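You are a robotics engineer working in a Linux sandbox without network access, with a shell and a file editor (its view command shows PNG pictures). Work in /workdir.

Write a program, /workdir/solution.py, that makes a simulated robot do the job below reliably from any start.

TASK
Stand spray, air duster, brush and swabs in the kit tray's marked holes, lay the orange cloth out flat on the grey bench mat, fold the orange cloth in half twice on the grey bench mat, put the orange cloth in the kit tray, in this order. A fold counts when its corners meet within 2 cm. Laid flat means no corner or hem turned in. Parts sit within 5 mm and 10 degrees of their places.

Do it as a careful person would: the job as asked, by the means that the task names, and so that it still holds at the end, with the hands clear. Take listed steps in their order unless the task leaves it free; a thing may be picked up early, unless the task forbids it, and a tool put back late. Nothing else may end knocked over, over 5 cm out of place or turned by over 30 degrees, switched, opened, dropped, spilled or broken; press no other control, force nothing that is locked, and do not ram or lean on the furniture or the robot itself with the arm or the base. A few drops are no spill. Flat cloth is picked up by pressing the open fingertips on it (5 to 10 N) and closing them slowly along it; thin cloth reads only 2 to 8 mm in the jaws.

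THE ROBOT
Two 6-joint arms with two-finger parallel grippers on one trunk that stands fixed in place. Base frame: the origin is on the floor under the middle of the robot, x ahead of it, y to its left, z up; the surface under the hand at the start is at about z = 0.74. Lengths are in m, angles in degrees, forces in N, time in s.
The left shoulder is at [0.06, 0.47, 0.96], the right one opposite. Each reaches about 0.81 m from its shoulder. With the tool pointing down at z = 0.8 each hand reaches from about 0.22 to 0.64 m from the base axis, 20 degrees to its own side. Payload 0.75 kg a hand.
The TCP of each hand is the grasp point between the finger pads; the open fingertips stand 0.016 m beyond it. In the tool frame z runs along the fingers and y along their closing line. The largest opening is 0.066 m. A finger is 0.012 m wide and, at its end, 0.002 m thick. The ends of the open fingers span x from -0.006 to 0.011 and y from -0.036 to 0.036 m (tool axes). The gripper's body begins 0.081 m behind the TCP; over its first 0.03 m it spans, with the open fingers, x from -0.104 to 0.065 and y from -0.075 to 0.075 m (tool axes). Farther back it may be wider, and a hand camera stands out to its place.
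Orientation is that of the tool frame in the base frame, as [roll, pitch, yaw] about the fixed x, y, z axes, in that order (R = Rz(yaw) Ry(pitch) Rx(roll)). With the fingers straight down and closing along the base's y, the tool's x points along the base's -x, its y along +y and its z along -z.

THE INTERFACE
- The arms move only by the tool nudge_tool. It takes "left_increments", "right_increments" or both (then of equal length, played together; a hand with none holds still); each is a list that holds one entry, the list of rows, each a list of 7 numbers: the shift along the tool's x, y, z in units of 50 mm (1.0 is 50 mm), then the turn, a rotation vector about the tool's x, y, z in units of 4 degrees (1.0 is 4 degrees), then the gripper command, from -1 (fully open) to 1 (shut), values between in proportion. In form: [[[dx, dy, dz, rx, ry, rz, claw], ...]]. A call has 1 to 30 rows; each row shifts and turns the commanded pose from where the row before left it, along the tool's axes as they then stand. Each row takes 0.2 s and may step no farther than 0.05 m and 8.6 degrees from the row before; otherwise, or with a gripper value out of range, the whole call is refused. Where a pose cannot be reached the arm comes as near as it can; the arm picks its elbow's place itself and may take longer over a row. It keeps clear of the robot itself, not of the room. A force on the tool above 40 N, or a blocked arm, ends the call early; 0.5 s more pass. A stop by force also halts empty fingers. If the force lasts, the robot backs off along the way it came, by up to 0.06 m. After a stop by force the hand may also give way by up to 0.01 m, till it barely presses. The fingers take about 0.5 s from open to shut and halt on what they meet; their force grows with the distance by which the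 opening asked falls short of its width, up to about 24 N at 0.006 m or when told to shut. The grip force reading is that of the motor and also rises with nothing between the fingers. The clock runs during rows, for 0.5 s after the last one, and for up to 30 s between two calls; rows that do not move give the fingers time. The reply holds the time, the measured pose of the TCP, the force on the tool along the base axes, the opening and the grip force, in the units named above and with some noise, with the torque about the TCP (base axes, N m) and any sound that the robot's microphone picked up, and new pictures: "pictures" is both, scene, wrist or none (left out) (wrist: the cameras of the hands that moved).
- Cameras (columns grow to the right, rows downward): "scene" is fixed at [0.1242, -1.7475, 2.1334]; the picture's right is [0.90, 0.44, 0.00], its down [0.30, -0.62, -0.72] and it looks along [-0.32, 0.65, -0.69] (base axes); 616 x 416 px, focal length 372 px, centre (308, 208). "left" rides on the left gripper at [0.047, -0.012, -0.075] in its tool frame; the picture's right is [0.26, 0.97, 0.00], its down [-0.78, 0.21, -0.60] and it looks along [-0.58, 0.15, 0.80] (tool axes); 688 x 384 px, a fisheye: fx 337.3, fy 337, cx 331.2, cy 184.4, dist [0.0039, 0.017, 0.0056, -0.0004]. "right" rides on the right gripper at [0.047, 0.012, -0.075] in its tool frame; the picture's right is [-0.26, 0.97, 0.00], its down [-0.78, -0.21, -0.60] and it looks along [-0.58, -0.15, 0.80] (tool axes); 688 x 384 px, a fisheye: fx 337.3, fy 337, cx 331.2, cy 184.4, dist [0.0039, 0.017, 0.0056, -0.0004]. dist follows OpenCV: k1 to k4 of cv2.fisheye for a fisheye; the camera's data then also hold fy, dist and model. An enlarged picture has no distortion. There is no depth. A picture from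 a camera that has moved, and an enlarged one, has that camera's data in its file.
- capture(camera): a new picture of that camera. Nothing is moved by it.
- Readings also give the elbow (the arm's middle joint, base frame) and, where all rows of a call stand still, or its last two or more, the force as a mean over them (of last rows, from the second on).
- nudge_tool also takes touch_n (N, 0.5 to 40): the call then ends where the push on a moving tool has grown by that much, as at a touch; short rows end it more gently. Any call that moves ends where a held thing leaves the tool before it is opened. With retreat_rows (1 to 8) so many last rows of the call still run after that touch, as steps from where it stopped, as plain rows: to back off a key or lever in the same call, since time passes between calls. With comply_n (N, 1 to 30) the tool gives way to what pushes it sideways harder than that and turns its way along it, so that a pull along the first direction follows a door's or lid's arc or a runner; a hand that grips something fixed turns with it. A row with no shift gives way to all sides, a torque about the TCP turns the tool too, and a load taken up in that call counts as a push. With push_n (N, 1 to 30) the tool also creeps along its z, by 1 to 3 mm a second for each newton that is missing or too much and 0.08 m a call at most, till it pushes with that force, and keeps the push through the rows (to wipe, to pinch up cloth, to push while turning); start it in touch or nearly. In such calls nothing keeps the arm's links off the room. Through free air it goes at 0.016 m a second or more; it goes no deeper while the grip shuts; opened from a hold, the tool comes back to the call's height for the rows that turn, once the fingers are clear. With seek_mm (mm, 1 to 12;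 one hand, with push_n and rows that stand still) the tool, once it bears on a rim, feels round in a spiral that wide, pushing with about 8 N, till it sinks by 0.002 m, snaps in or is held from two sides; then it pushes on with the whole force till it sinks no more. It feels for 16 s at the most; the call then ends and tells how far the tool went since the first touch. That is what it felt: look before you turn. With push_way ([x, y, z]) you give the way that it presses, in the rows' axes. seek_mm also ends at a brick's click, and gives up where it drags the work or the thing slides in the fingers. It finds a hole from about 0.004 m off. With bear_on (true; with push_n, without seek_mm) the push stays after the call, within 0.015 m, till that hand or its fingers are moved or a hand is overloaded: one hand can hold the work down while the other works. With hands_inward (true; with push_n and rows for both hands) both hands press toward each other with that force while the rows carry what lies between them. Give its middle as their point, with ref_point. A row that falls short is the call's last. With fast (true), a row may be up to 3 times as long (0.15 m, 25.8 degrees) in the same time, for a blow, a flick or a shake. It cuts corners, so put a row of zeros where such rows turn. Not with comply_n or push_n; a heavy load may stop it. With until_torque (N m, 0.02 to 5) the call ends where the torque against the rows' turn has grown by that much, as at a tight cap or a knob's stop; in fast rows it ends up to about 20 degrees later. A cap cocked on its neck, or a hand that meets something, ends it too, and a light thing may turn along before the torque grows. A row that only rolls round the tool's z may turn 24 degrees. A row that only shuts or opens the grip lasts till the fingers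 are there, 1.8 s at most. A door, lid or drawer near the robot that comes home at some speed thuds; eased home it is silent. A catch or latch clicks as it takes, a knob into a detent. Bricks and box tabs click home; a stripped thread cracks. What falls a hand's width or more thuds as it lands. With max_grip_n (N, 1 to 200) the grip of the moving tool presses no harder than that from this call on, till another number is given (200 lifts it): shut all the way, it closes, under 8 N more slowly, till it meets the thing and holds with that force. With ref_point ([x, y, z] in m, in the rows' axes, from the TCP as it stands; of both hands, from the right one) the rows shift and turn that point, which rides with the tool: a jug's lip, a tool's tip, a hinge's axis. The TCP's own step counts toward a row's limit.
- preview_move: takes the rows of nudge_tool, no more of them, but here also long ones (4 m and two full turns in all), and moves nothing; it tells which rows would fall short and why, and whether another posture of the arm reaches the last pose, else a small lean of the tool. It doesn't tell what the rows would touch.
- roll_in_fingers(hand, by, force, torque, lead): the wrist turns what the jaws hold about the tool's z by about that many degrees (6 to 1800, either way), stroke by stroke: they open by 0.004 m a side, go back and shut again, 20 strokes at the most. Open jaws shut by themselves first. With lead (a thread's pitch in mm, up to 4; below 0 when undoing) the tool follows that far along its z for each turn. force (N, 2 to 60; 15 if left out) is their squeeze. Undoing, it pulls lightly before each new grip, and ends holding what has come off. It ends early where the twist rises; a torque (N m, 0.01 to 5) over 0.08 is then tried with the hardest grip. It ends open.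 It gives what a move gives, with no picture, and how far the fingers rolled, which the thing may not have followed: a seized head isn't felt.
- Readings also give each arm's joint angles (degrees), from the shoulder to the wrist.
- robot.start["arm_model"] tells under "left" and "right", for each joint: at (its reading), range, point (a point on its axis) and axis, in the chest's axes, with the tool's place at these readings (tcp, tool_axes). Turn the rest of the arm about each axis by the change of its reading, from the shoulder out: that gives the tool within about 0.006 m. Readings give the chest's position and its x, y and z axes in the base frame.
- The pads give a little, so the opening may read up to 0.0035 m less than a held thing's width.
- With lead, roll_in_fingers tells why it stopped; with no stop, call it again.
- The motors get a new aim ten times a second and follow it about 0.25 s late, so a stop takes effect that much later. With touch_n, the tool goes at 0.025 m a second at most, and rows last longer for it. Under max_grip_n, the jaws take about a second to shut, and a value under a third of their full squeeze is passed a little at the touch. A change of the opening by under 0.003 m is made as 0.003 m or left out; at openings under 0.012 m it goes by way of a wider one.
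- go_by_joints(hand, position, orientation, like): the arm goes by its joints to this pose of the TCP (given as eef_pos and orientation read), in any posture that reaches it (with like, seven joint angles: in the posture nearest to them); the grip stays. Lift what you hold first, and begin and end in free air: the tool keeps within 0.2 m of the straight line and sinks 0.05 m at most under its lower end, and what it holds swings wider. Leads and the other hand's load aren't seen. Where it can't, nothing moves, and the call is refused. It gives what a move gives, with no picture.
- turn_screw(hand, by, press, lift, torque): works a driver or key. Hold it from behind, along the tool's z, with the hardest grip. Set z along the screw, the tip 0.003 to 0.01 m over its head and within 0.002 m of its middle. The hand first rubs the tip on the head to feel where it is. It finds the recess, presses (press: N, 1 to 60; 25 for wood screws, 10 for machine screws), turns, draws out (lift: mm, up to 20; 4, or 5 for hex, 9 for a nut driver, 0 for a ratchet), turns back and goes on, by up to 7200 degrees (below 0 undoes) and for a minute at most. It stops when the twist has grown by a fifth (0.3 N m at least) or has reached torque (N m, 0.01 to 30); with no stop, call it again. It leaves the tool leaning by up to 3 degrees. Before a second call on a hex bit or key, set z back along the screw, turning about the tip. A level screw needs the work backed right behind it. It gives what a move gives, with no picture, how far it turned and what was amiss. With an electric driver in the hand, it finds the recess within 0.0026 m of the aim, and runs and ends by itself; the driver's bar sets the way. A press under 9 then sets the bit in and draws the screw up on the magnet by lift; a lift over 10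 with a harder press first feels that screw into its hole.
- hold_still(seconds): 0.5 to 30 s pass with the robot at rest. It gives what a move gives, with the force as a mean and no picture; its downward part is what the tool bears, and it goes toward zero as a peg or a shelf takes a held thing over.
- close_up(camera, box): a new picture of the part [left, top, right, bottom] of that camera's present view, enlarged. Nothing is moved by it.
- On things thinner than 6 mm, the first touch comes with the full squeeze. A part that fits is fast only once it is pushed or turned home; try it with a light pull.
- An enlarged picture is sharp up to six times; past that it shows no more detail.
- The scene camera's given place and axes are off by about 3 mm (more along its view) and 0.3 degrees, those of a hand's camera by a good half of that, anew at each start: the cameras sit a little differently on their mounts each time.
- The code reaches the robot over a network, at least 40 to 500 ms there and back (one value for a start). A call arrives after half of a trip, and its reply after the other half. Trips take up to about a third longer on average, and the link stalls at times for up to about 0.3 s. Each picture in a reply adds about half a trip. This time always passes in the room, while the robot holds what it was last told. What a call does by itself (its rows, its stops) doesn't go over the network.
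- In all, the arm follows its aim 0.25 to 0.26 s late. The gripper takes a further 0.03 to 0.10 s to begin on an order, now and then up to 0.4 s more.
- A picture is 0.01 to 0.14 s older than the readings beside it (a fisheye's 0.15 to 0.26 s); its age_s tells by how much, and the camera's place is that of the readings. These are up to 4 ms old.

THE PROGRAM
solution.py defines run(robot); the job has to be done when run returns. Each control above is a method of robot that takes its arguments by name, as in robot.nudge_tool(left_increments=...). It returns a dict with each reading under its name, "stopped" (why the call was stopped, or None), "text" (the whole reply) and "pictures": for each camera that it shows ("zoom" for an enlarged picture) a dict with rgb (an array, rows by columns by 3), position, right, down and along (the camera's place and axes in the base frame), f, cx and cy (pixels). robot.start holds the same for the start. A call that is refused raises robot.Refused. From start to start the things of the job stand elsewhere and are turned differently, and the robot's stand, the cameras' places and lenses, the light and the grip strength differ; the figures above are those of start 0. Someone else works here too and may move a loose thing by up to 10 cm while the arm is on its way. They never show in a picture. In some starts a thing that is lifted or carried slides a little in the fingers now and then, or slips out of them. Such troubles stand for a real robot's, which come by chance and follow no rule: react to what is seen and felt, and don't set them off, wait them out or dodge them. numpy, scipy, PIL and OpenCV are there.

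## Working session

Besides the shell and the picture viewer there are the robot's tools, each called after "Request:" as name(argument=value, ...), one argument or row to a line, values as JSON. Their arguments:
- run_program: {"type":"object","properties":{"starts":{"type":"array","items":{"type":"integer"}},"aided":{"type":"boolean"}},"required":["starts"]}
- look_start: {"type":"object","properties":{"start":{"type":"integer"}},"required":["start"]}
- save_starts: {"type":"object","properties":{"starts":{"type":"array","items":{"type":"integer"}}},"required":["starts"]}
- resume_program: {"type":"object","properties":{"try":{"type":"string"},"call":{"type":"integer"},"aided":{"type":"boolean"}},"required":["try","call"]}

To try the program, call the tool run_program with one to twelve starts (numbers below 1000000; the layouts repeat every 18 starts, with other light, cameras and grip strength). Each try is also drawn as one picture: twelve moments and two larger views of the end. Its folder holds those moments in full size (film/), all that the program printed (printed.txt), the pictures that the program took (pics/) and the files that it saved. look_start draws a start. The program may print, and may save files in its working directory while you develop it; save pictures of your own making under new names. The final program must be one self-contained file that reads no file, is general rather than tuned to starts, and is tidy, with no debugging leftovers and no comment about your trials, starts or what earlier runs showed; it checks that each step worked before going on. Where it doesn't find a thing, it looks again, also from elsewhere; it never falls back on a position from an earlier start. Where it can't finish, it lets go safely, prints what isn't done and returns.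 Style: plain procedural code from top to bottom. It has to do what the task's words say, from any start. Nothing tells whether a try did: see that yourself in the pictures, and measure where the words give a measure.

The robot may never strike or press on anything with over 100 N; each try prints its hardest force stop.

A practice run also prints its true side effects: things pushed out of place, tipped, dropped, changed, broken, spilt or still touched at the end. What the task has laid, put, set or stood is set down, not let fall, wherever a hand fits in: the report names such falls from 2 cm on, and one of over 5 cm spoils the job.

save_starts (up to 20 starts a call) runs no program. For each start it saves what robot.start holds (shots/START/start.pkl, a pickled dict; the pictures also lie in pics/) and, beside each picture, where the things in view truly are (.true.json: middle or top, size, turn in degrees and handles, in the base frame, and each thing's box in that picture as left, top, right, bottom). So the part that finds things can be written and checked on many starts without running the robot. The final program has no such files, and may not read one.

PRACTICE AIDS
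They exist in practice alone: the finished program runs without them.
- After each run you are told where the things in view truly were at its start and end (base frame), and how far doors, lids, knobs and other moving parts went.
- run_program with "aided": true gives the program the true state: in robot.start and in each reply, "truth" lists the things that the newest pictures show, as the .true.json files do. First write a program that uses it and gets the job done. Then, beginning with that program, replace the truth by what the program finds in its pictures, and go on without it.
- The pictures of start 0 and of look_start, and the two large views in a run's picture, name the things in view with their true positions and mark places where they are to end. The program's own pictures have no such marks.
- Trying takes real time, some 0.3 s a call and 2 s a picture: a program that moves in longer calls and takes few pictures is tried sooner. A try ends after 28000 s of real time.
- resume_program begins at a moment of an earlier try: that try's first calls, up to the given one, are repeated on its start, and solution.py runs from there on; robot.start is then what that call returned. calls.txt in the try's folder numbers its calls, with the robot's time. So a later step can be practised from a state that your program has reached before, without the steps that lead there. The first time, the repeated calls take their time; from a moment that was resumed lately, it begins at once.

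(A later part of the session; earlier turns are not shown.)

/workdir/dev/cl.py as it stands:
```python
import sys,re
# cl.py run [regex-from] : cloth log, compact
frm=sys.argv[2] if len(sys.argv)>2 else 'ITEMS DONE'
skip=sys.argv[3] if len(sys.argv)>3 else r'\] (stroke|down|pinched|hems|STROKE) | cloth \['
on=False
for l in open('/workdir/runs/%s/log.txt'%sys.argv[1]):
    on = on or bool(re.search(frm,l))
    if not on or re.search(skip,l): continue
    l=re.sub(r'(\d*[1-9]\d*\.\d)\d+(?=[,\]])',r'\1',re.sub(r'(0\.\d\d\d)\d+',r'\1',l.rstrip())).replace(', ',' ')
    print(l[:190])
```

```bash
cd /workdir && for s in 0 11 5 2 3 16 9; do echo "== $s"; python3 dev/cl.py 117_start$s "FOLDED2" 'zzz' | grep "scoop\|PAT mat\|PAT end\|PAT opened\|STOP" | sed 's/tips \[\[[0-9 -]*\]//' | cut -c1-130 | head -12; done
```

```text
== 0
[387 513] scoop room [8 12 12 15 23 34]
[391 520] scoop 6.9 lower tip [0.3 -9.1 -0.3]
[392 522] scoop 2.8 lower tip [2.8 -6.6 -0.0]
[393 524] scoop 3.8 lower tip [2.8 5.0 0.1]
[394 526] scoop 2.2 lower tip [-3.0 26.4 0.3]
[395 529] scoop 10.3 lower tip [-4.4 37.5 0.1]
[396 531] scoop 7.9 lower tip [-0.6 46.2 0.6]
[397 532] scooped 0.016 [0.208 54.0 8.8]
[399 534] PAT scooped K [461 -48 752] x [-2 -2 -11 14] y [3 5 -9 0] z [3 10 3 32] SPREAD 26 0.25 0.787  [420 -14 750]]
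[420 562] PAT opened K [375 -370 758] x [-3 -2 -6 11] y [3 4 -5 -1] z [8 20 7 38] SPREAD 17 0.24 0.799  [334 -329 765]]
[427 569] PAT end K [376 -371 756] x [-3 -2 -6 12] y [4 4 -5 -2] z [7 17 7 33] SPREAD 18 0.25 0.793  [270 -341 1032]]
== 11
[476 638] scoop room [13 19 29 35 41 49]
[480 645] scoop 5.3 lower tip [-0.8 -9.2 0.6]
[481 647] scoop 4.1 lower tip [5.3 0.3 1.0]
[482 650] scoop 3.5 lower tip [7.0 8.3 0.7]
[483 652] scoop 3.7 lower tip [4.9 21.2 0.6]
[484 655] scoop 6.6 lower tip [0.7 36.9 0.5]
[485 657] scoop 8.5 lower tip [0.6 45.9 0.3]
[486 658] scooped 0.015 [1.5 55.1 8.9]
[488 660] PAT scooped K [451 67 761] x [-3 5 1 -2] y [-1 -5 -12 18] z [3 8 25 48] SPREAD 29 0.26 0.788  [404 103 748]]
[510 684] PAT opened K [375 -261 772] x [-8 1 6 0] y [1 -9 -3 11] z [7 19 47 53] SPREAD 20 0.25 0.8  [324 -222 763]]
[517 690] PAT end K [372 -270 757] x [-3 6 -3 0] y [7 -1 -13 7] z [7 11 19 32] SPREAD 20 0.26 0.794  [277 -247 1029]]
== 5
[393 514] scoop room [11 17 23 25 33 43]
[397 521] scoop 7.1 lower tip [-1.2 -11.1 -1.0]
[398 523] scoop 5.6 lower tip [4.0 -2.5 -0.7]
[399 525] scoop 7.9 lower tip [1.1 12.1 -0.9]
[400 528] scoop 4.1 lower tip [3.5 23.4 -0.5]
[401 531] scoop 6.3 lower tip [1.9 35.4 -1.1]
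[402 531] STOP stopped in row 8 (right hand): the held thing left the tool; the commanded pose is now the measured one
[402 533] scoop 1.9 lower tip [0.6 48.3 1.9]
[403 534] scooped 0.015 [0.340 55.4 9.8]
[405 536] PAT scooped K [451 15 765] x [-3 0 4 -1] y [-2 -4 -8 15] z [3 8 39 51] SPREAD 22 0.24 0.791  [410 46 751]]
[427 577] PAT opened K [371 -315 770] x [-4 -7 7 3] y [-1 -7 -6 13] z [7 19 41 54] SPREAD 22 0.24 0.794  [327 -274 763]]
[434 584] PAT end K [370 -325 754] x [0 1 -1 0] y [6 -1 -12 6] z [7 11 13 26] SPREAD 19 0.26 0.782  [277 -292 1032]]
== 2
[377 546] scoop room [32 40 41 44 50 60]
[381 553] scoop 9.6 lower tip [0.0 -11.9 -1.0]
[382 555] scoop 0.2 lower tip [6.1 -0.2 -0.4]
[383 558] scoop 0.9 lower tip [1.6 12.6 -0.3]
[384 560] scoop 0.8 lower tip [-2.2 23.5 0.6]
[385 562] scoop 11.1 lower tip [4.9 31.2 -1.3]
[386 565] scoop 13.9 lower tip [5.5 45.7 -0.3]
[387 566] scooped 0.010 [6.6 53.4 5.8]
[389 568] PAT scooped K [450 -67 769] x [-10 7 4 0] y [-2 -1 -6 10] z [3 28 41 45] SPREAD 17 0.25 0.785  [409 -31 748]]
[410 594] PAT opened K [379 -415 770] x [-11 5 4 2] y [-1 0 -8 10] z [7 30 41 41] SPREAD 18 0.25 0.795  [331 -374 765]]
[417 601] PAT end K [379 -418 762] x [-10 5 3 2] y [1 0 -10 10] z [7 22 28 33] SPREAD 20 0.26 0.79  [260 -380 1033]]
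== 3
[373 530] scoop room [9 14 23 34 40 44]
[377 538] scoop 5.8 lower tip [0.8 -9.8 0.4]
[378 540] scoop 3.4 lower tip [5.3 -2.2 0.5]
[379 542] scoop 4.2 lower tip [6.1 10.6 0.7]
[380 545] scoop 2.5 lower tip [-8.4 27.4 0.5]
[381 547] scoop 7.1 lower tip [-0.4 34.4 0.7]
[382 550] scoop 13.0 lower tip [4.3 41.5 0.2]
[383 551] scooped 0.008 [5.7 50.9 9.3]
[385 553] PAT scooped K [466 -38 760] x [-7 6 4 -2] y [1 0 -9 8] z [5 8 31 38] SPREAD 18 0.25 0.778  [421 -8 750]]
[405 575] PAT opened K [432 -357 764] x [0 -2 4 -1] y [14 -5 -12 3] z [7 12 37 39] SPREAD 26 0.26 0.788  [386 -322 765]]
[412 582] PAT end K [432 -359 754] x [0 0 3 -3] y [16 -1 -15 -1] z [7 7 14 26] SPREAD 31 0.26 0.781  [315 -329 1032]]
== 16
[406 516] scoop room [12 19 28 32 39 49]
[410 524] scoop 4.7 lower tip [-0.4 -9.8 -1.5]
[411 526] scoop 3.8 lower tip [6.0 -1.9 -1.1]
[412 528] scoop 4.3 lower tip [6.6 8.1 -1.0]
[413 531] scoop 4.7 lower tip [2.3 22.8 -1.1]
[414 533] scoop 5.0 lower tip [-0.5 36.8 -1.3]
[415 535] scoop 6.0 lower tip [-2.0 46.8 -1.6]
[416 537] scooped 0.008 [-2.6 56.1 6.6]
[418 539] PAT scooped K [452 19 762] x [-6 2 4 0] y [5 -6 -10 12] z [5 9 30 43] SPREAD 22 0.26 0.783  [407 54 748]]
[439 560] PAT opened K [386 -261 757] x [10 -7 -4 1] y [154 -53 -62 -40] z [3 7 26 32] SPREAD 216 0.29 0.793  [334 -270 765]]
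[446 567] PAT end K [387 -262 751] x [9 -8 -3 1] y [156 -52 -63 -41] z [3 7 14 19] SPREAD 218 0.31 0.793  [278 -293 1033]]
[498 659] STOP stopped in row 5 (left hand): the held thing left the tool; the commanded pose is now the measured one
== 9
[403 533] scoop room [24 32 41 52 58 62]
[407 540] scoop 7.5 lower tip [4.6 -10.7 -0.3]
[408 542] scoop 10.2 lower tip [5.3 0.2 -0.1]
[409 544] scoop 5.2 lower tip [4.9 7.0 0.0]
[410 547] scoop 7.4 lower tip [-1.9 22.0 0.0]
[411 549] scoop 9.7 lower tip [-9.4 38.1 -0.3]
[412 552] scoop 9.9 lower tip [-10.2 47.8 -0.3]
[413 553] scooped 0.011 [-9.9 57.3 7.5]
[415 555] PAT scooped K [467 -13 774] x [-22 2 16 4] y [2 -12 -6 15] z [3 36 45 52] SPREAD 38 0.25 0.792  [423 20 750]]
[422 561] STOP stopped in row 2 (right hand): the arm was blocked; the commanded pose is now the measured one
[449 612] STOP stopped in row 11 (left hand): the arm was blocked; the commanded pose is now the measured one
[450 614] STOP stopped in row 3 (left hand): the arm was blocked (arm near the other arm); the commanded pose is now the measured 
```

```bash
cd /workdir && python3 dev/cl.py 117_start9 "FOLDED2" 'zzz' | head -50 | cut -c1-250; python3 dev/cl.py 117_start15 "ITEMS DONE" '\] (stroke|down|pinched|carried) | cloth \[' | cut -c1-220
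```

```text
[402 530] FOLDED2 True True
[403 533] scoop room [24 32 41 52 58 62]
[407 540] scoop 7.5 lower tip [4.6 -10.7 -0.3]
[408 542] scoop 10.2 lower tip [5.3 0.2 -0.1]
[409 544] scoop 5.2 lower tip [4.9 7.0 0.0]
[410 547] scoop 7.4 lower tip [-1.9 22.0 0.0]
[411 549] scoop 9.7 lower tip [-9.4 38.1 -0.3]
[412 552] scoop 9.9 lower tip [-10.2 47.8 -0.3]
[413 553] scooped 0.011 [-9.9 57.3 7.5]
[414 554] PAT steer K [467 -12 774] x [-22 2 16 4] y [2 -12 -5 15] z [3 35 45 52] SPREAD 38 0.25 0.792 tips [[320 300 1020] [423 20 750]]
[415 555] PAT scooped K [467 -13 774] x [-22 2 16 4] y [2 -12 -6 15] z [3 36 45 52] SPREAD 38 0.25 0.792 tips [[320 300 1020] [423 20 750]]
[417 557] PAT steer K [462 -19 786] x [-20 2 15 2] y [-6 -11 -2 18] z [13 51 59 60] SPREAD 35 0.24 0.8 tips [[320 300 1021] [417 6 753]]
[422 561] STOP stopped in row 2 (right hand): the arm was blocked; the commanded pose is now the measured one
[422 562] MISSED stopped in row 2 (right hand): the arm was blocked; the commanded pose is now the measured one
[427 568] SEEN cover 0.26 mid [409 -71] sides [150 156 154 144] diag [208 219] bends [71 76 71 56] dent 4 bulge 17 turn -28
[427 568]   TRUE 0.25 top 0.774 sides [35 6 36 17] diag [41 30] [[442 -159 760] [407 -163 743] [401 -162 747] [435 -175 751]] SPREAD 41
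[427 568] hems [(0.209 [[0.438 -0.178] [0.511 -0.04]]) (0.2 [[0.311 -0.099] [0.438 -0.178]]) (0.193 [[0.326 -0.03] [0.438 -0.178]])] -1 None
[427 568] fetch left [0.391 0.010 0.74] [0.396 0.151 0.74]
[431 578] down [('left' array([ 0.322 -1.0 12.5]) np.float64(10.7))]
[433 583] pinched [0.007]
[439 594] SEEN cover 0.24 mid [391 24] sides [116 157 142 148] diag [198 201] bends [66 46 56 57] dent 8 bulge 23 turn -28
[439 594]   TRUE 0.24 top 0.779 sides [34 13 19 24] diag [37 11] [[423 -52 764] [407 -82 743] [395 -76 749] [414 -74 759]] SPREAD 37
[439 594] hems [(0.173 [[0.409 -0.079] [0.486 0.061]]) (0.161 [[0.486 0.061] [0.297 0.011]]) (0.156 [[0.307 -0.025] [0.486 0.061]])] 0.118 (32 True 0.070 [([0.46 0.051] 15) ([0.393 -0.057] -
[445 605] down [('left' array([ 0.804  0.410 11.6]) np.float64(12.8)) ('right' array([ 1.8 -0.582  8.6]) np.float64(7.6))]
[447 610] pinched [0.009 0.006]
[449 612] STOP stopped in row 11 (left hand): the arm was blocked; the commanded pose is now the measured one
[449 612] TEXT the left wrist leant on something up to 19 N
[449 614] MISSED stopped in row 11 (left hand): the arm was blocked; the commanded pose is now the measured one
[450 614] STOP stopped in row 3 (left hand): the arm was blocked (arm near the other arm); the commanded pose is now the measured one
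[450 614] TEXT the left wrist leant on something up to 8 N
[451 616] TEXT right hand out of reach approached as far as the arm can: row 7 (row 7: the arm would meet the other arm; short by 0.006 m and 0.0 degrees) | the left wrist leant on something
[455 623] SEEN cover 0.20 mid [356 77] sides [146 109 141 153] diag [216 166] bends [76 71 62 78] dent 7 bulge 14 turn 22
[455 623]   TRUE 0.21 top 0.811 sides [80 22 98 41] diag [60 116] [[408 40 771] [385 117 744] [398 99 743] [394 1 780]] SPREAD 116
[455 623] hems [(0.21 [[0.341 -0.035] [0.397 0.173]]) (0.202 [[0.273 0.103] [0.341 -0.035]]) (0.189 [[0.397 0.173] [0.341 -0.035]])] -1 None
[455 623] fetch left [0.417 0.097 0.74] [0.499 0.058 0.74]
[463 635] down [('left' array([ 2.0 -0.873  5.5]) np.float64(10.1))]
[465 644] pinched [0.003]
[471 652] SEEN cover 0.23 mid [393 64] sides [156 120 133 139] diag [208 178] bends [69 54 28 64] dent 1 bulge 30 turn 11
[471 652]   TRUE 0.24 top 0.804 sides [125 76 91 37] diag [58 148] [[447 8 764] [385 117 743] [441 66 743] [429 -24 769]] SPREAD 148
[471 652] hems [(0.166 [[0.311 0.103] [0.336 -0.033]]) (0.157 [[0.336 -0.033] [0.476 0.034]]) (0.153 [[0.311 0.103] [0.437 -0.017]])] -1 None
[471 652] fetch left [0.462 0.059 0.74] [0.506 0.034 0.74]
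[480 664] down [('left' array([ 2.0 -0.409  6.4]) np.float64(8.4))]
[482 673] pinched [0.004]
[488 681] SEEN cover 0.24 mid [408 53] sides [159 107 127 155] diag [201 183] bends [67 41 21 71] dent 1 bulge 28 turn 1
[488 681]   TRUE 0.24 top 0.801 sides [147 113 79 45] diag [42 162] [[467 -5 765] [385 117 743] [465 37 747] [436 -37 761]] SPREAD 162
[488 681] hems [(0.171 [[0.344 0.122] [0.335 -0.033]]) (0.151 [[0.335 -0.033] [0.479 0.106]]) (0.147 [[0.344 0.122] [0.443 -0.032]])] 0.11 (-38 False 0.130 [([0.364 0.106] 120) ([0.451 -0.00
[492 691] down [('left' array([ 3.1 -4.907  23.3]) np.float64(9.2)) ('right' array([0.701 0.862  6.9]) np.float64(8.3))]
[494 706] pinched [0.009 0.003]
[496 708] STOP stopped in row 7 (left hand): the force on the tool passed its limit at 41 N (the readings are from after the stop); the commanded pose is now the measured one
[496 710] MISSED stopped in row 7 (left hand): the force on the tool passed its limit at 41 N (the readings are from after the stop); the commanded pose is now the measured one
[310 405] ITEMS DONE
[314 410] SEEN cover 0.28 mid [410 100] sides [147 131 170 181] diag [232 208] bends [17 7 44 126] dent 50 bulge 31 turn 15
[314 410]   TRUE 0.29 top 0.804 sides [115 42 199 160] diag [132 157] [[303 162 745] [373 71 743] [347 38 775] [457 203 743]] SPREAD 199
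[314 410] hems [(0.218 [[0.396 -0.009] [0.472 0.21]]) (0.18 [[0.396 -0.009] [0.44 0.205]]) (0.161 [[0.396 -0.009] [0.507 0.137]])] 0.170 (25 True 0.121 [([0.468 0.186] 45) ([0.39 0.021] 90)]
[332 450] SEEN cover 0.76 mid [429 132] sides [203 268 241 300] diag [369 350] bends [46 34 75 81] dent 13 bulge 47 turn 8
[332 450]   TRUE 0.74 top 0.777 sides [258 143 243 241] diag [290 331] [[289 259 749] [358 10 743] [494 54 768] [528 294 744]]
[332 450] hems [(0.317 [[0.293 0.26] [0.364 -0.035]]) (0.29 [[0.532 0.294] [0.293 0.26]]) (0.192 [[0.293 0.26] [0.294 0.064]])] 0.287 (-11 False 0.144 [([0.325 0.254] -75) ([0.376 -0.015] 90
[342 472] STOP stopped in row 5 (right hand): the held thing left the tool; the commanded pose is now the measured one
[352 492] STOP stopped in row 5 (right hand): the held thing left the tool; the commanded pose is now the measured one
[371 536] SEEN cover 0.84 mid [390 130] sides [235 315 296 310] diag [379 437] bends [78 78 71 72] dent 10 bulge 8 turn -9
[371 536]   TRUE 0.83 top 0.765 sides [311 177 317 299] diag [439 330] [[237 300 743] [325 2 743] [493 -56 743] [533 258 743]]
[371 536] hems [(0.366 [[0.497 -0.054] [0.535 0.259]]) (0.341 [[0.535 0.259] [0.24 0.3]]) (0.286 [[0.266 -0.008] [0.497 -0.054]])] 0.237 (-5 False 0.150 [([0.27 0.288] -105) ([0.296 -0.002] 
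[371 536] fetch left [0.520 0.234 0.74] [0.541 0.308 0.74]
[385 570] SEEN cover 0.81 mid [395 148] sides [254 285 298 312] diag [400 411] bends [78 68 66 73] dent 25 bulge 7 turn -0
[385 570]   TRUE 0.8 top 0.768 sides [310 208 290 295] diag [414 363] [[237 300 743] [325 3 743] [533 12 743] [532 302 743]]
[385 570] hems [(0.356 [[0.24 0.3] [0.282 -0.009]]) (0.325 [[0.542 0.295] [0.24 0.3]]) (0.314 [[0.535 0.014] [0.542 0.295]])] 0.321 (-8 False 0.146 [([0.27 0.288] -105) ([0.308 0.003] 90)])
[403 611] SEEN cover 0.85 mid [383 142] sides [236 315 291 309] diag [392 421] bends [70 73 74 89] dent 6 bulge 11 turn -9
[403 611]   TRUE 0.84 top 0.767 sides [309 207 317 278] diag [417 371] [[259 314 743] [275 5 744] [478 -40 743] [533 272 743]]
[403 611] hems [(0.365 [[0.48 -0.039] [0.535 0.271]]) (0.34 [[0.535 0.271] [0.247 0.312]]) (0.334 [[0.247 0.312] [0.248 0.003]])] 0.321 (10 True 0.146 [([0.507 0.263] -105) ([0.456 -0.021] 9
[411 622] STOP stopped in row 3 (left hand): the held thing left the tool; the commanded pose is now the measured one
[426 652] SEEN cover 0.94 mid [439 158] sides [266 309 293 312] diag [408 425] bends [66 85 77 82] dent 4 bulge 20 turn 0
[426 652]   TRUE 0.89 top 0.773 sides [310 259 309 277] diag [427 392] [[290 312 743] [321 3 743] [580 -1 746] [567 308 743]]
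[426 652] STROKE [([0.312 0.294] [0.26 0.3] [0.0 -10.0 0.0]) ([0.337 0.02] [0.259 0.013] [0.0 -10.0 0.0])]
[444 676] SEEN cover 1.00 mid [392 147] sides [294 315 311 312] diag [440 431] bends [80 72 74 75] dent 3 bulge 9 turn -4
[444 676]   TRUE 0.98 top 0.758 sides [313 285 315 314] diag [433 435] [[244 311 743] [235 -2 743] [520 -22 743] [557 291 743]]
[444 676] hems [(0.367 [[0.558 0.293] [0.248 0.312]]) (0.363 [[0.248 0.312] [0.23 -0.0]]) (0.343 [[0.524 -0.02] [0.558 0.293]])] 0.323 (6 False 0.134 [([0.276 0.298] -90) ([0.246 0.022] 30)]
[452 687] STOP stopped in row 3 (left hand): the held thing left the tool; the commanded pose is now the measured one
[463 728] SEEN cover 0.87 mid [404 129] sides [283 313 283 299] diag [401 432] bends [85 67 73 80] dent 16 bulge 10 turn -4
[463 728]   TRUE 0.86 top 0.763 sides [302 268 314 282] diag [434 391] [[258 298 743] [261 -4 743] [527 -42 743] [539 272 743]]
[463 728] hems [(0.358 [[0.529 -0.04] [0.543 0.273]]) (0.333 [[0.543 0.273] [0.262 0.299]]) (0.329 [[0.262 0.299] [0.249 0.001]])] 0.297 (2 False 0.150 [([0.29 0.287] -105) ([0.279 0.007] 90
[471 740] STOP stopped in row 3 (left hand): the held thing left the tool; the commanded pose is now the measured one
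[482 770] SEEN cover 0.87 mid [398 145] sides [249 314 287 315] diag [396 429] bends [70 69 67 99] dent 6 bulge 10 turn -4
[482 770]   TRUE 0.86 top 0.766 sides [315 206 317 283] diag [429 363] [[253 312 743] [312 3 743] [517 -26 743] [535 290 743]]
[482 770] hems [(0.359 [[0.517 -0.024] [0.535 0.291]]) (0.331 [[0.252 0.312] [0.269 -0.003]]) (0.318 [[0.535 0.291] [0.252 0.312]])] 0.302 (-1 True 0.133 [([0.507 0.285] -90) ([0.513 0.006] 
[501 816] SEEN cover 0.88 mid [410 141] sides [280 274 269 315] diag [412 392] bends [71 80 58 83] dent 7 bulge 27 turn 1
[501 816]   TRUE 0.86 top 0.769 sides [312 236 273 255] diag [368 395] [[293 296 743] [302 -16 743] [535 19 743] [548 292 743]]
[501 816] STROKE [([0.297 0.282] [0.237 0.283] [0.0 -20.0 0.0]) ([0.292 0.002] [0.253 -0.005] [0.0 -10.0 0.0])]
[515 836] SEEN cover 0.93 mid [377 138] sides [282 314 295 314] diag [425 427] bends [67 66 78 70] dent 11 bulge 7 turn 1
[515 836]   TRUE 0.91 top 0.758 sides [315 255 314 282] diag [420 407] [[231 291 743] [262 -23 743] [517 -16 743] [513 298 743]]
[515 836] hems [(0.354 [[0.218 0.289] [0.234 -0.021]]) (0.345 [[0.513 0.299] [0.218 0.289]]) (0.341 [[0.517 -0.016] [0.513 0.299]])] 0.311 (-3 False 0.135 [([0.246 0.273] -120) ([0.26 -0.005
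[533 887] SEEN cover 0.77 mid [389 144] sides [235 312 251 307] diag [376 410] bends [77 67 74 84] dent 11 bulge 12 turn -1
[533 887]   TRUE 0.76 top 0.772 sides [313 206 315 223] diag [396 363] [[288 310 743] [287 -3 745] [492 -30 743] [509 284 743]]
[533 887] hems [(0.357 [[0.492 -0.029] [0.51 0.284]]) (0.301 [[0.51 0.284] [0.261 0.31]]) (0.275 [[0.261 0.31] [0.261 0.003]])] 0.314 (3 True 0.148 [([0.482 0.276] -90) ([0.466 -0.015] 75)])
[541 899] STOP stopped in row 6 (left hand): the held thing left the tool; the commanded pose is now the measured one
[552 930] SEEN cover 0.89 mid [429 155] sides [273 315 270 314] diag [416 414] bends [74 67 72 85] dent 3 bulge 6 turn 0
[552 930]   TRUE 0.87 top 0.768 sides [314 266 311 272] diag [409 415] [[292 311 743] [292 -3 743] [558 0 743] [564 311 743]]
[552 930] FAILED the orange cloth could not be laid out flat
```

```bash
cd /workdir; ls dev/src; wc -l dev/src/*; cat dev/build.py
```

```text
p10_base.py
p20_move.py
p30_look.py
p35_survey.py
p40_things.py
p45_room.py
p50_items.py
p60_outline.py
p65_pinch.py
p70_cloth.py
p80_run.py
   195 dev/src/p10_base.py
   100 dev/src/p20_move.py
   353 dev/src/p30_look.py
    34 dev/src/p35_survey.py
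   186 dev/src/p40_things.py
   147 dev/src/p45_room.py
   438 dev/src/p50_items.py
    73 dev/src/p60_outline.py
   308 dev/src/p65_pinch.py
   339 dev/src/p70_cloth.py
    63 dev/src/p80_run.py
  2236 total
import sys, glob, os
# build.py out [final] extra_files...
out=sys.argv[1]; final='final' in sys.argv
extra=[a for a in sys.argv[2:] if a!='final']
txt=''.join(open(f).read() for f in sorted(glob.glob('/workdir/dev/src/p*.py')))
if final:
    txt=''.join(l for l in txt.splitlines(True) if '#DEV' not in l).rstrip()+'\n'
else:
    txt+=open('/workdir/dev/devtools.py').read()
txt+=''.join('\n'+open(f).read() for f in extra)
compile(txt,out,'exec')
open(out,'w').write(txt)
```

```bash
cd /workdir; cat dev/src/p10*.py dev/src/p20*.py
```

```text
"""Stands four cleaning things in the kit tray, spreads the cloth, folds it twice and stows it.

The arms' readings are first calibrated against the mat's edges and the tray's holes; all
places below are in that corrected base frame.
"""
from itertools import combinations, permutations, product
from types import SimpleNamespace as Bag

import cv2
import numpy as np
from scipy.ndimage import gaussian_filter1d, maximum_filter1d
from scipy.optimize import least_squares
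from scipy.spatial.transform import Rotation

# ---------------------------------------------------------------- dimensions (m)

HANDS = ("left", "right")
SIDE = {"left": 1, "right": -1}
OTHER = {"left": "right", "right": "left"}
SHOULDER = {hand: np.array([0.06, 0.47 * SIDE[hand], 0.96]) for hand in HANDS}
UPPER_ARM, FOREARM, HAND_LENGTH = 0.3059, 0.300, 0.1997
JOINT_RANGE = np.array([(-175, 175), (-182, -8.8), (-9, 166), (-175, 175), (-105, 126), (-175, 175)])
TIP = 0.016
OPEN = 0.066
UP = np.array([0.0, 0.0, 1.0])
DOWN = np.diag([-1.0, 1.0, -1.0])

TABLE = 0.74
MAT_HALF = (0.3411, 0.3718)
TRAY_HALF = (0.155, 0.111)
RACK_TOP = TABLE + 0.0344
RACK_X = (0.072, 0.1517)
RACK_HALF_WIDTH = 0.1075
TRAY_FLOOR = TABLE + 0.004
BASIN_X, BASIN_HALF = -0.04, (0.11, 0.106)
HOLE_X = 0.1163
HOLES = {"spray": (0.0787, 0.0161), "air duster": (0.0228, 0.0196),
         "brush": (-0.0314, 0.0095), "swabs": (-0.0795, 0.0130)}
PLATFORM_FRONT, PLATFORM_Z = 0.185, (0.79, 0.848)

# Each item is a cylinder with a coloured band and a cap; its colour goes up to "dyed", and it is
# gripped at "grip" over its foot.
ITEMS = {"spray": Bag(radius=0.0153, band=(0.0135, 0.0689), dyed=0.068, cap=0.009, height=0.110, grip=0.060),
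         "air duster": Bag(radius=0.0188, band=(0.0055, 0.0912), dyed=0.091, cap=0.012, height=0.124, grip=0.074),
         "brush": Bag(radius=0.0088, band=(0.0005, 0.0649), dyed=0.064, cap=0.009, height=0.097, grip=0.059),
         "swabs": Bag(radius=0.0122, band=(0.007, 0.0649), dyed=0.086, cap=0.013, height=0.086, grip=0.062)}

# Colours: direction in the plane of blueness and greenness, how narrow it is, and the least strength.
COLOURS = {"spray": (-1, 2.5, 0.15), "air duster": (200, 4.0, 0.15), "brush": (88, 2.0, 0.33),
           "swabs": (287, 2.0, 0.11), "cloth": (177, 2.2, 0.22)}
# Close to, an item also mirrors the cloth, so its colour is taken less narrowly.
HELD_COLOURS = {"spray": (-1, 1.2, 0.15), "air duster": (200, 4.0, 0.15), "brush": (98, 0.7, 0.33),
                "swabs": (275, 0.7, 0.14)}

# Spread of an arm's reading errors: six joint zeros, the shift and lean of its foot, and the
# shift and turn of its camera on the mount.
ERROR_SPREAD = np.r_[np.radians([0.8, 0.8, 0.8, 3, 3, 3]), [0.012] * 3, [0.006] * 2,
                     [0.0018] * 3, [0.003] * 3]
JOINT_PLAY = np.radians(0.07)

world = Bag()


class Failed(Exception):
    """A step of the job can't be done."""


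class Missed(Failed):
    """One go at a step came to nothing; after a new look it can be tried again."""


# ---------------------------------------------------------------- geometry

def unit(vector):
    vector = np.asarray(vector, float)
    return vector / np.maximum(np.linalg.norm(vector, axis=-1, keepdims=True), 1e-12)


def norm(vector):
    return np.linalg.norm(vector, axis=-1)


def turn(rotation_vector):
    return cv2.Rodrigues(np.array(rotation_vector, float))[0]


def turn_between(first, second):
    """Rotation vector, in base axes, that takes one orientation to the other."""
    return Rotation.from_matrix(second @ first.T).as_rotvec()


def tilt_to(axis):
    """The least rotation that takes the vertical to an axis."""
    return turn(unit(np.cross(UP, axis)) * np.arccos(np.clip(axis[2], -1, 1)))


def heading(degrees):
    return np.array([np.cos(np.radians(degrees)), np.sin(np.radians(degrees)), 0.0])


def bearing(vector):
    return np.degrees(np.arctan2(vector[1], vector[0]))


def at_height(point, z):
    return np.array([point[0], point[1], z])


def tool(yaw=0.0, pitch=0.0, roll=0.0):
    """Fingers down, the camera looking toward yaw; pitch swings the tips that way, roll to its left."""
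    return Rotation.from_euler("xyz", [roll, -pitch, yaw], degrees=True).as_matrix() @ DOWN


def tool_angles(hand, axes):
    """Yaw, pitch and roll of the tool, the yaw within the range of the hand's wrist."""
    roll, pitch, yaw = Rotation.from_matrix(axes @ DOWN).as_euler("xyz", degrees=True)
    middle = -45 * SIDE[hand]
    return np.array([(yaw - middle + 180) % 360 - 180 + middle, -pitch, roll])


def between(hand, first, second, shares):
    """Poses on the straight way from one pose to another."""
    start, end = tool_angles(hand, first[1]), tool_angles(hand, second[1])
    return [(first[0] + share * (second[0] - first[0]), tool(*(start + share * (end - start)))) for share in shares]


def to_base(frame, points):
    """Points given in a frame (x, y, turn about the vertical), in base coordinates."""
    return np.asarray(points, float) @ turn(UP * frame[2]).T + [frame[0], frame[1], 0]


def to_frame(frame, points):
    return (np.asarray(points, float) - [frame[0], frame[1], 0]) @ turn(UP * frame[2])


# ---------------------------------------------------------------- the arms' kinematics

def posture(hand, position, axes):
    """Joint angles, joint axes and points on them that bring the tool to a pose, elbow up."""
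    shoulder = SHOULDER[hand]
    wrist = position - HAND_LENGTH * axes[:, 2]
    span = wrist - shoulder
    reach = norm(span)
    out = unit(at_height(span, 0))
    across = np.array([-out[1], out[0], 0])
    bend = (UPPER_ARM ** 2 + reach ** 2 - FOREARM ** 2) / (2 * UPPER_ARM * reach)
    rise = np.arctan2(span[2], span @ out) + np.arccos(np.clip(bend, -1, 1))
    elbow = shoulder + UPPER_ARM * (np.cos(rise) * out + np.sin(rise) * UP)
    forearm = unit(wrist - elbow)
    hinge = unit(np.cross(forearm, axes[:, 2]))
    angles = np.degrees([
        np.arctan2(out[1], out[0]), -rise, rise - np.arctan2(forearm[2], forearm @ out),
        np.arctan2(np.cross(across, hinge) @ forearm, across @ hinge),
        np.arccos(np.clip(forearm @ axes[:, 2], -1, 1)),
        np.arctan2(np.cross(hinge, axes[:, 1]) @ axes[:, 2], hinge @ axes[:, 1])])
    return Bag(angles=angles, reach=reach, elbow=elbow, wrist=wrist,
               axes=np.array([UP, across, across, forearm, hinge, axes[:, 2]]),
               points=np.array([shoulder, shoulder, elbow, wrist, wrist, wrist]))


def correction(hand, arm, play=0.0):
    """Rotation and shift that take what is read in a posture to where it truly is."""
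    error = world.error[hand]
    rotation = turn([error[9], error[10], 0])
    shift = SHOULDER[hand] - rotation @ SHOULDER[hand] + error[6:9]
    for axis, point, angle in zip(arm.axes, arm.points, error[:6] + play):
        step = turn(axis * angle)
        shift = shift + rotation @ (point - step @ point)
        rotation = rotation @ step
    return rotation, shift


def true_pose(hand, position, axes):
    rotation, shift = correction(hand, posture(hand, position, axes))
    return rotation @ position + shift, rotation @ axes


def motor_pose(hand, position, axes):
    """The pose to ask for so that the tool truly gets to this one."""
    asked = position, axes
    for _ in range(3):
        rotation, shift = correction(hand, posture(hand, *asked))
        asked = rotation.T @ (position - shift), rotation.T @ axes
    return asked


def ease(hand, position, axes):
    """How far a pose is from the arm's limits, in degrees of joint travel; below 0 it is out of reach."""
    arm = posture(hand, np.asarray(position, float), axes)
    if arm.reach > UPPER_ARM + FOREARM:
        return -20 - 1000 * (arm.reach - UPPER_ARM - FOREARM)
    room = np.minimum(arm.angles - JOINT_RANGE[:, 0], JOINT_RANGE[:, 1] - arm.angles)
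    return min(room[1], (room[[0, 3, 4, 5]] - 6).min(), (arm.angles[2] - 20) / 2, arm.angles[4] - 15)


# ---------------------------------------------------------------- moving

def reading(hand):
    axes = Rotation.from_euler("xyz", world.reply[hand + "_orientation"], degrees=True).as_matrix()
    return np.array(world.reply[hand + "_eef_pos"], float), axes


def pose(hand):
    return true_pose(hand, *reading(hand))


def opening(hand):
    return world.reply[hand + "_width"]


def force(hand):
    return np.array(world.reply.get(hand + "_mean force", world.reply[hand + "_wrist_force"]), float)


def claw(width):
    return float(np.clip(1 - 2 * width / OPEN, -1, 1))


def send(rows, **options):
    """Plays rows of (position, axes, opening) in motor terms. Returns why it stopped, or None."""
    for first in range(0, len(next(iter(rows.values()))), 30):
        increments = {}
        for hand, poses in rows.items():
            steps = []
            for position, axes, width in poses[first:first + 30]:
                last_position, last_axes = world.command[hand]
                shift = last_axes.T @ (position - last_position) / 0.05
                twist = Rotation.from_matrix(last_axes.T @ axes).as_rotvec(degrees=True) / 4
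                steps.append([*map(float, shift), *map(float, twist), claw(width)])
                world.command[hand], world.jaws[hand] = (position, axes), width
            increments[hand + "_increments"] = [steps]
        world.reply = world.robot.nudge_tool(**increments, **options)
        stopped = world.reply["stopped"]
        if stopped or "out of reach" in world.reply["text"]:
            for hand in rows:
                world.command[hand] = reading(hand)
                if not stopped:
                    recommand(hand, *reading(hand))
            return stopped or "out of reach"
    return None


def recommand(hand, position, axes):
    """Makes the commanded pose known again by asking for a pose close by as a whole."""
    try:
        world.reply = world.robot.go_by_joints(
            hand=hand, position=position.tolist(), like=list(world.reply[hand + "_joint angles"]),
            orientation=Rotation.from_matrix(axes).as_euler("xyz", degrees=True).tolist())
        world.command[hand] = reading(hand) if world.reply["stopped"] else (position, axes)
    except world.robot.Refused:
        world.command[hand] = reading(hand)


def move(paths, step=0.035, rest=0, **options):
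    """Takes one hand or both through lists of true poses, leg by leg together, in straight lines."""
    rows = {hand: [] for hand in paths}
    last = dict(world.command)
    for leg in range(max(len(path) for path in paths.values())):
        goals = {hand: path[min(leg, len(path) - 1)] for hand, path in paths.items()}
        goals = {hand: motor_pose(hand, np.asarray(goal[0], float), goal[1]) for hand, goal in goals.items()}
        count = 1
        for hand, goal in goals.items():
            yaw, pitch, roll = abs(tool_angles(hand, goal[1]) - tool_angles(hand, last[hand][1]))
            count = max(count, int(np.ceil(norm(goal[0] - last[hand][0]) / step)),
                        int(np.ceil((np.hypot(yaw, pitch) + roll) / min(8.0, 3 + 150 * step))))
        for hand, goal in goals.items():
            rows[hand] += [(*row, world.jaws[hand])
                           for row in between(hand, last[hand], goal, np.arange(1, count + 1) / count)]
        last.update(goals)
    return send({hand: poses + poses[-1:] * rest for hand, poses in rows.items()}, **options)


def settle(goals, within=0.001, tries=4):
    """Takes up the joints' friction until the hands are at their goals."""
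    for _ in range(tries):
        rows = {}
        for hand, (position, axes) in goals.items():
            wanted, now = motor_pose(hand, np.asarray(position, float), axes), reading(hand)
            shift, twist = wanted[0] - now[0], turn_between(now[1], wanted[1])
            if norm(shift) > within or norm(twist) > 10 * within:
                shift *= min(1, 0.02 / norm(shift))
                twist *= min(1, 0.05 / max(norm(twist), 1e-9))
                position, axes = world.command[hand]
                rows[hand] = [(position + shift, turn(twist) @ axes, world.jaws[hand])]
        if not rows or send(rows):
            return


def set_jaws(widths, rows=1, rest=0, **options):
    """Opens or shuts the jaws of one hand or both over some rows."""
    return send({hand: [(*world.command[hand], value) for value in
                        [*np.linspace(world.jaws[hand], width, rows + 1)[1:], *[width] * rest]]
                 for hand, width in widths.items()}, **options)
```

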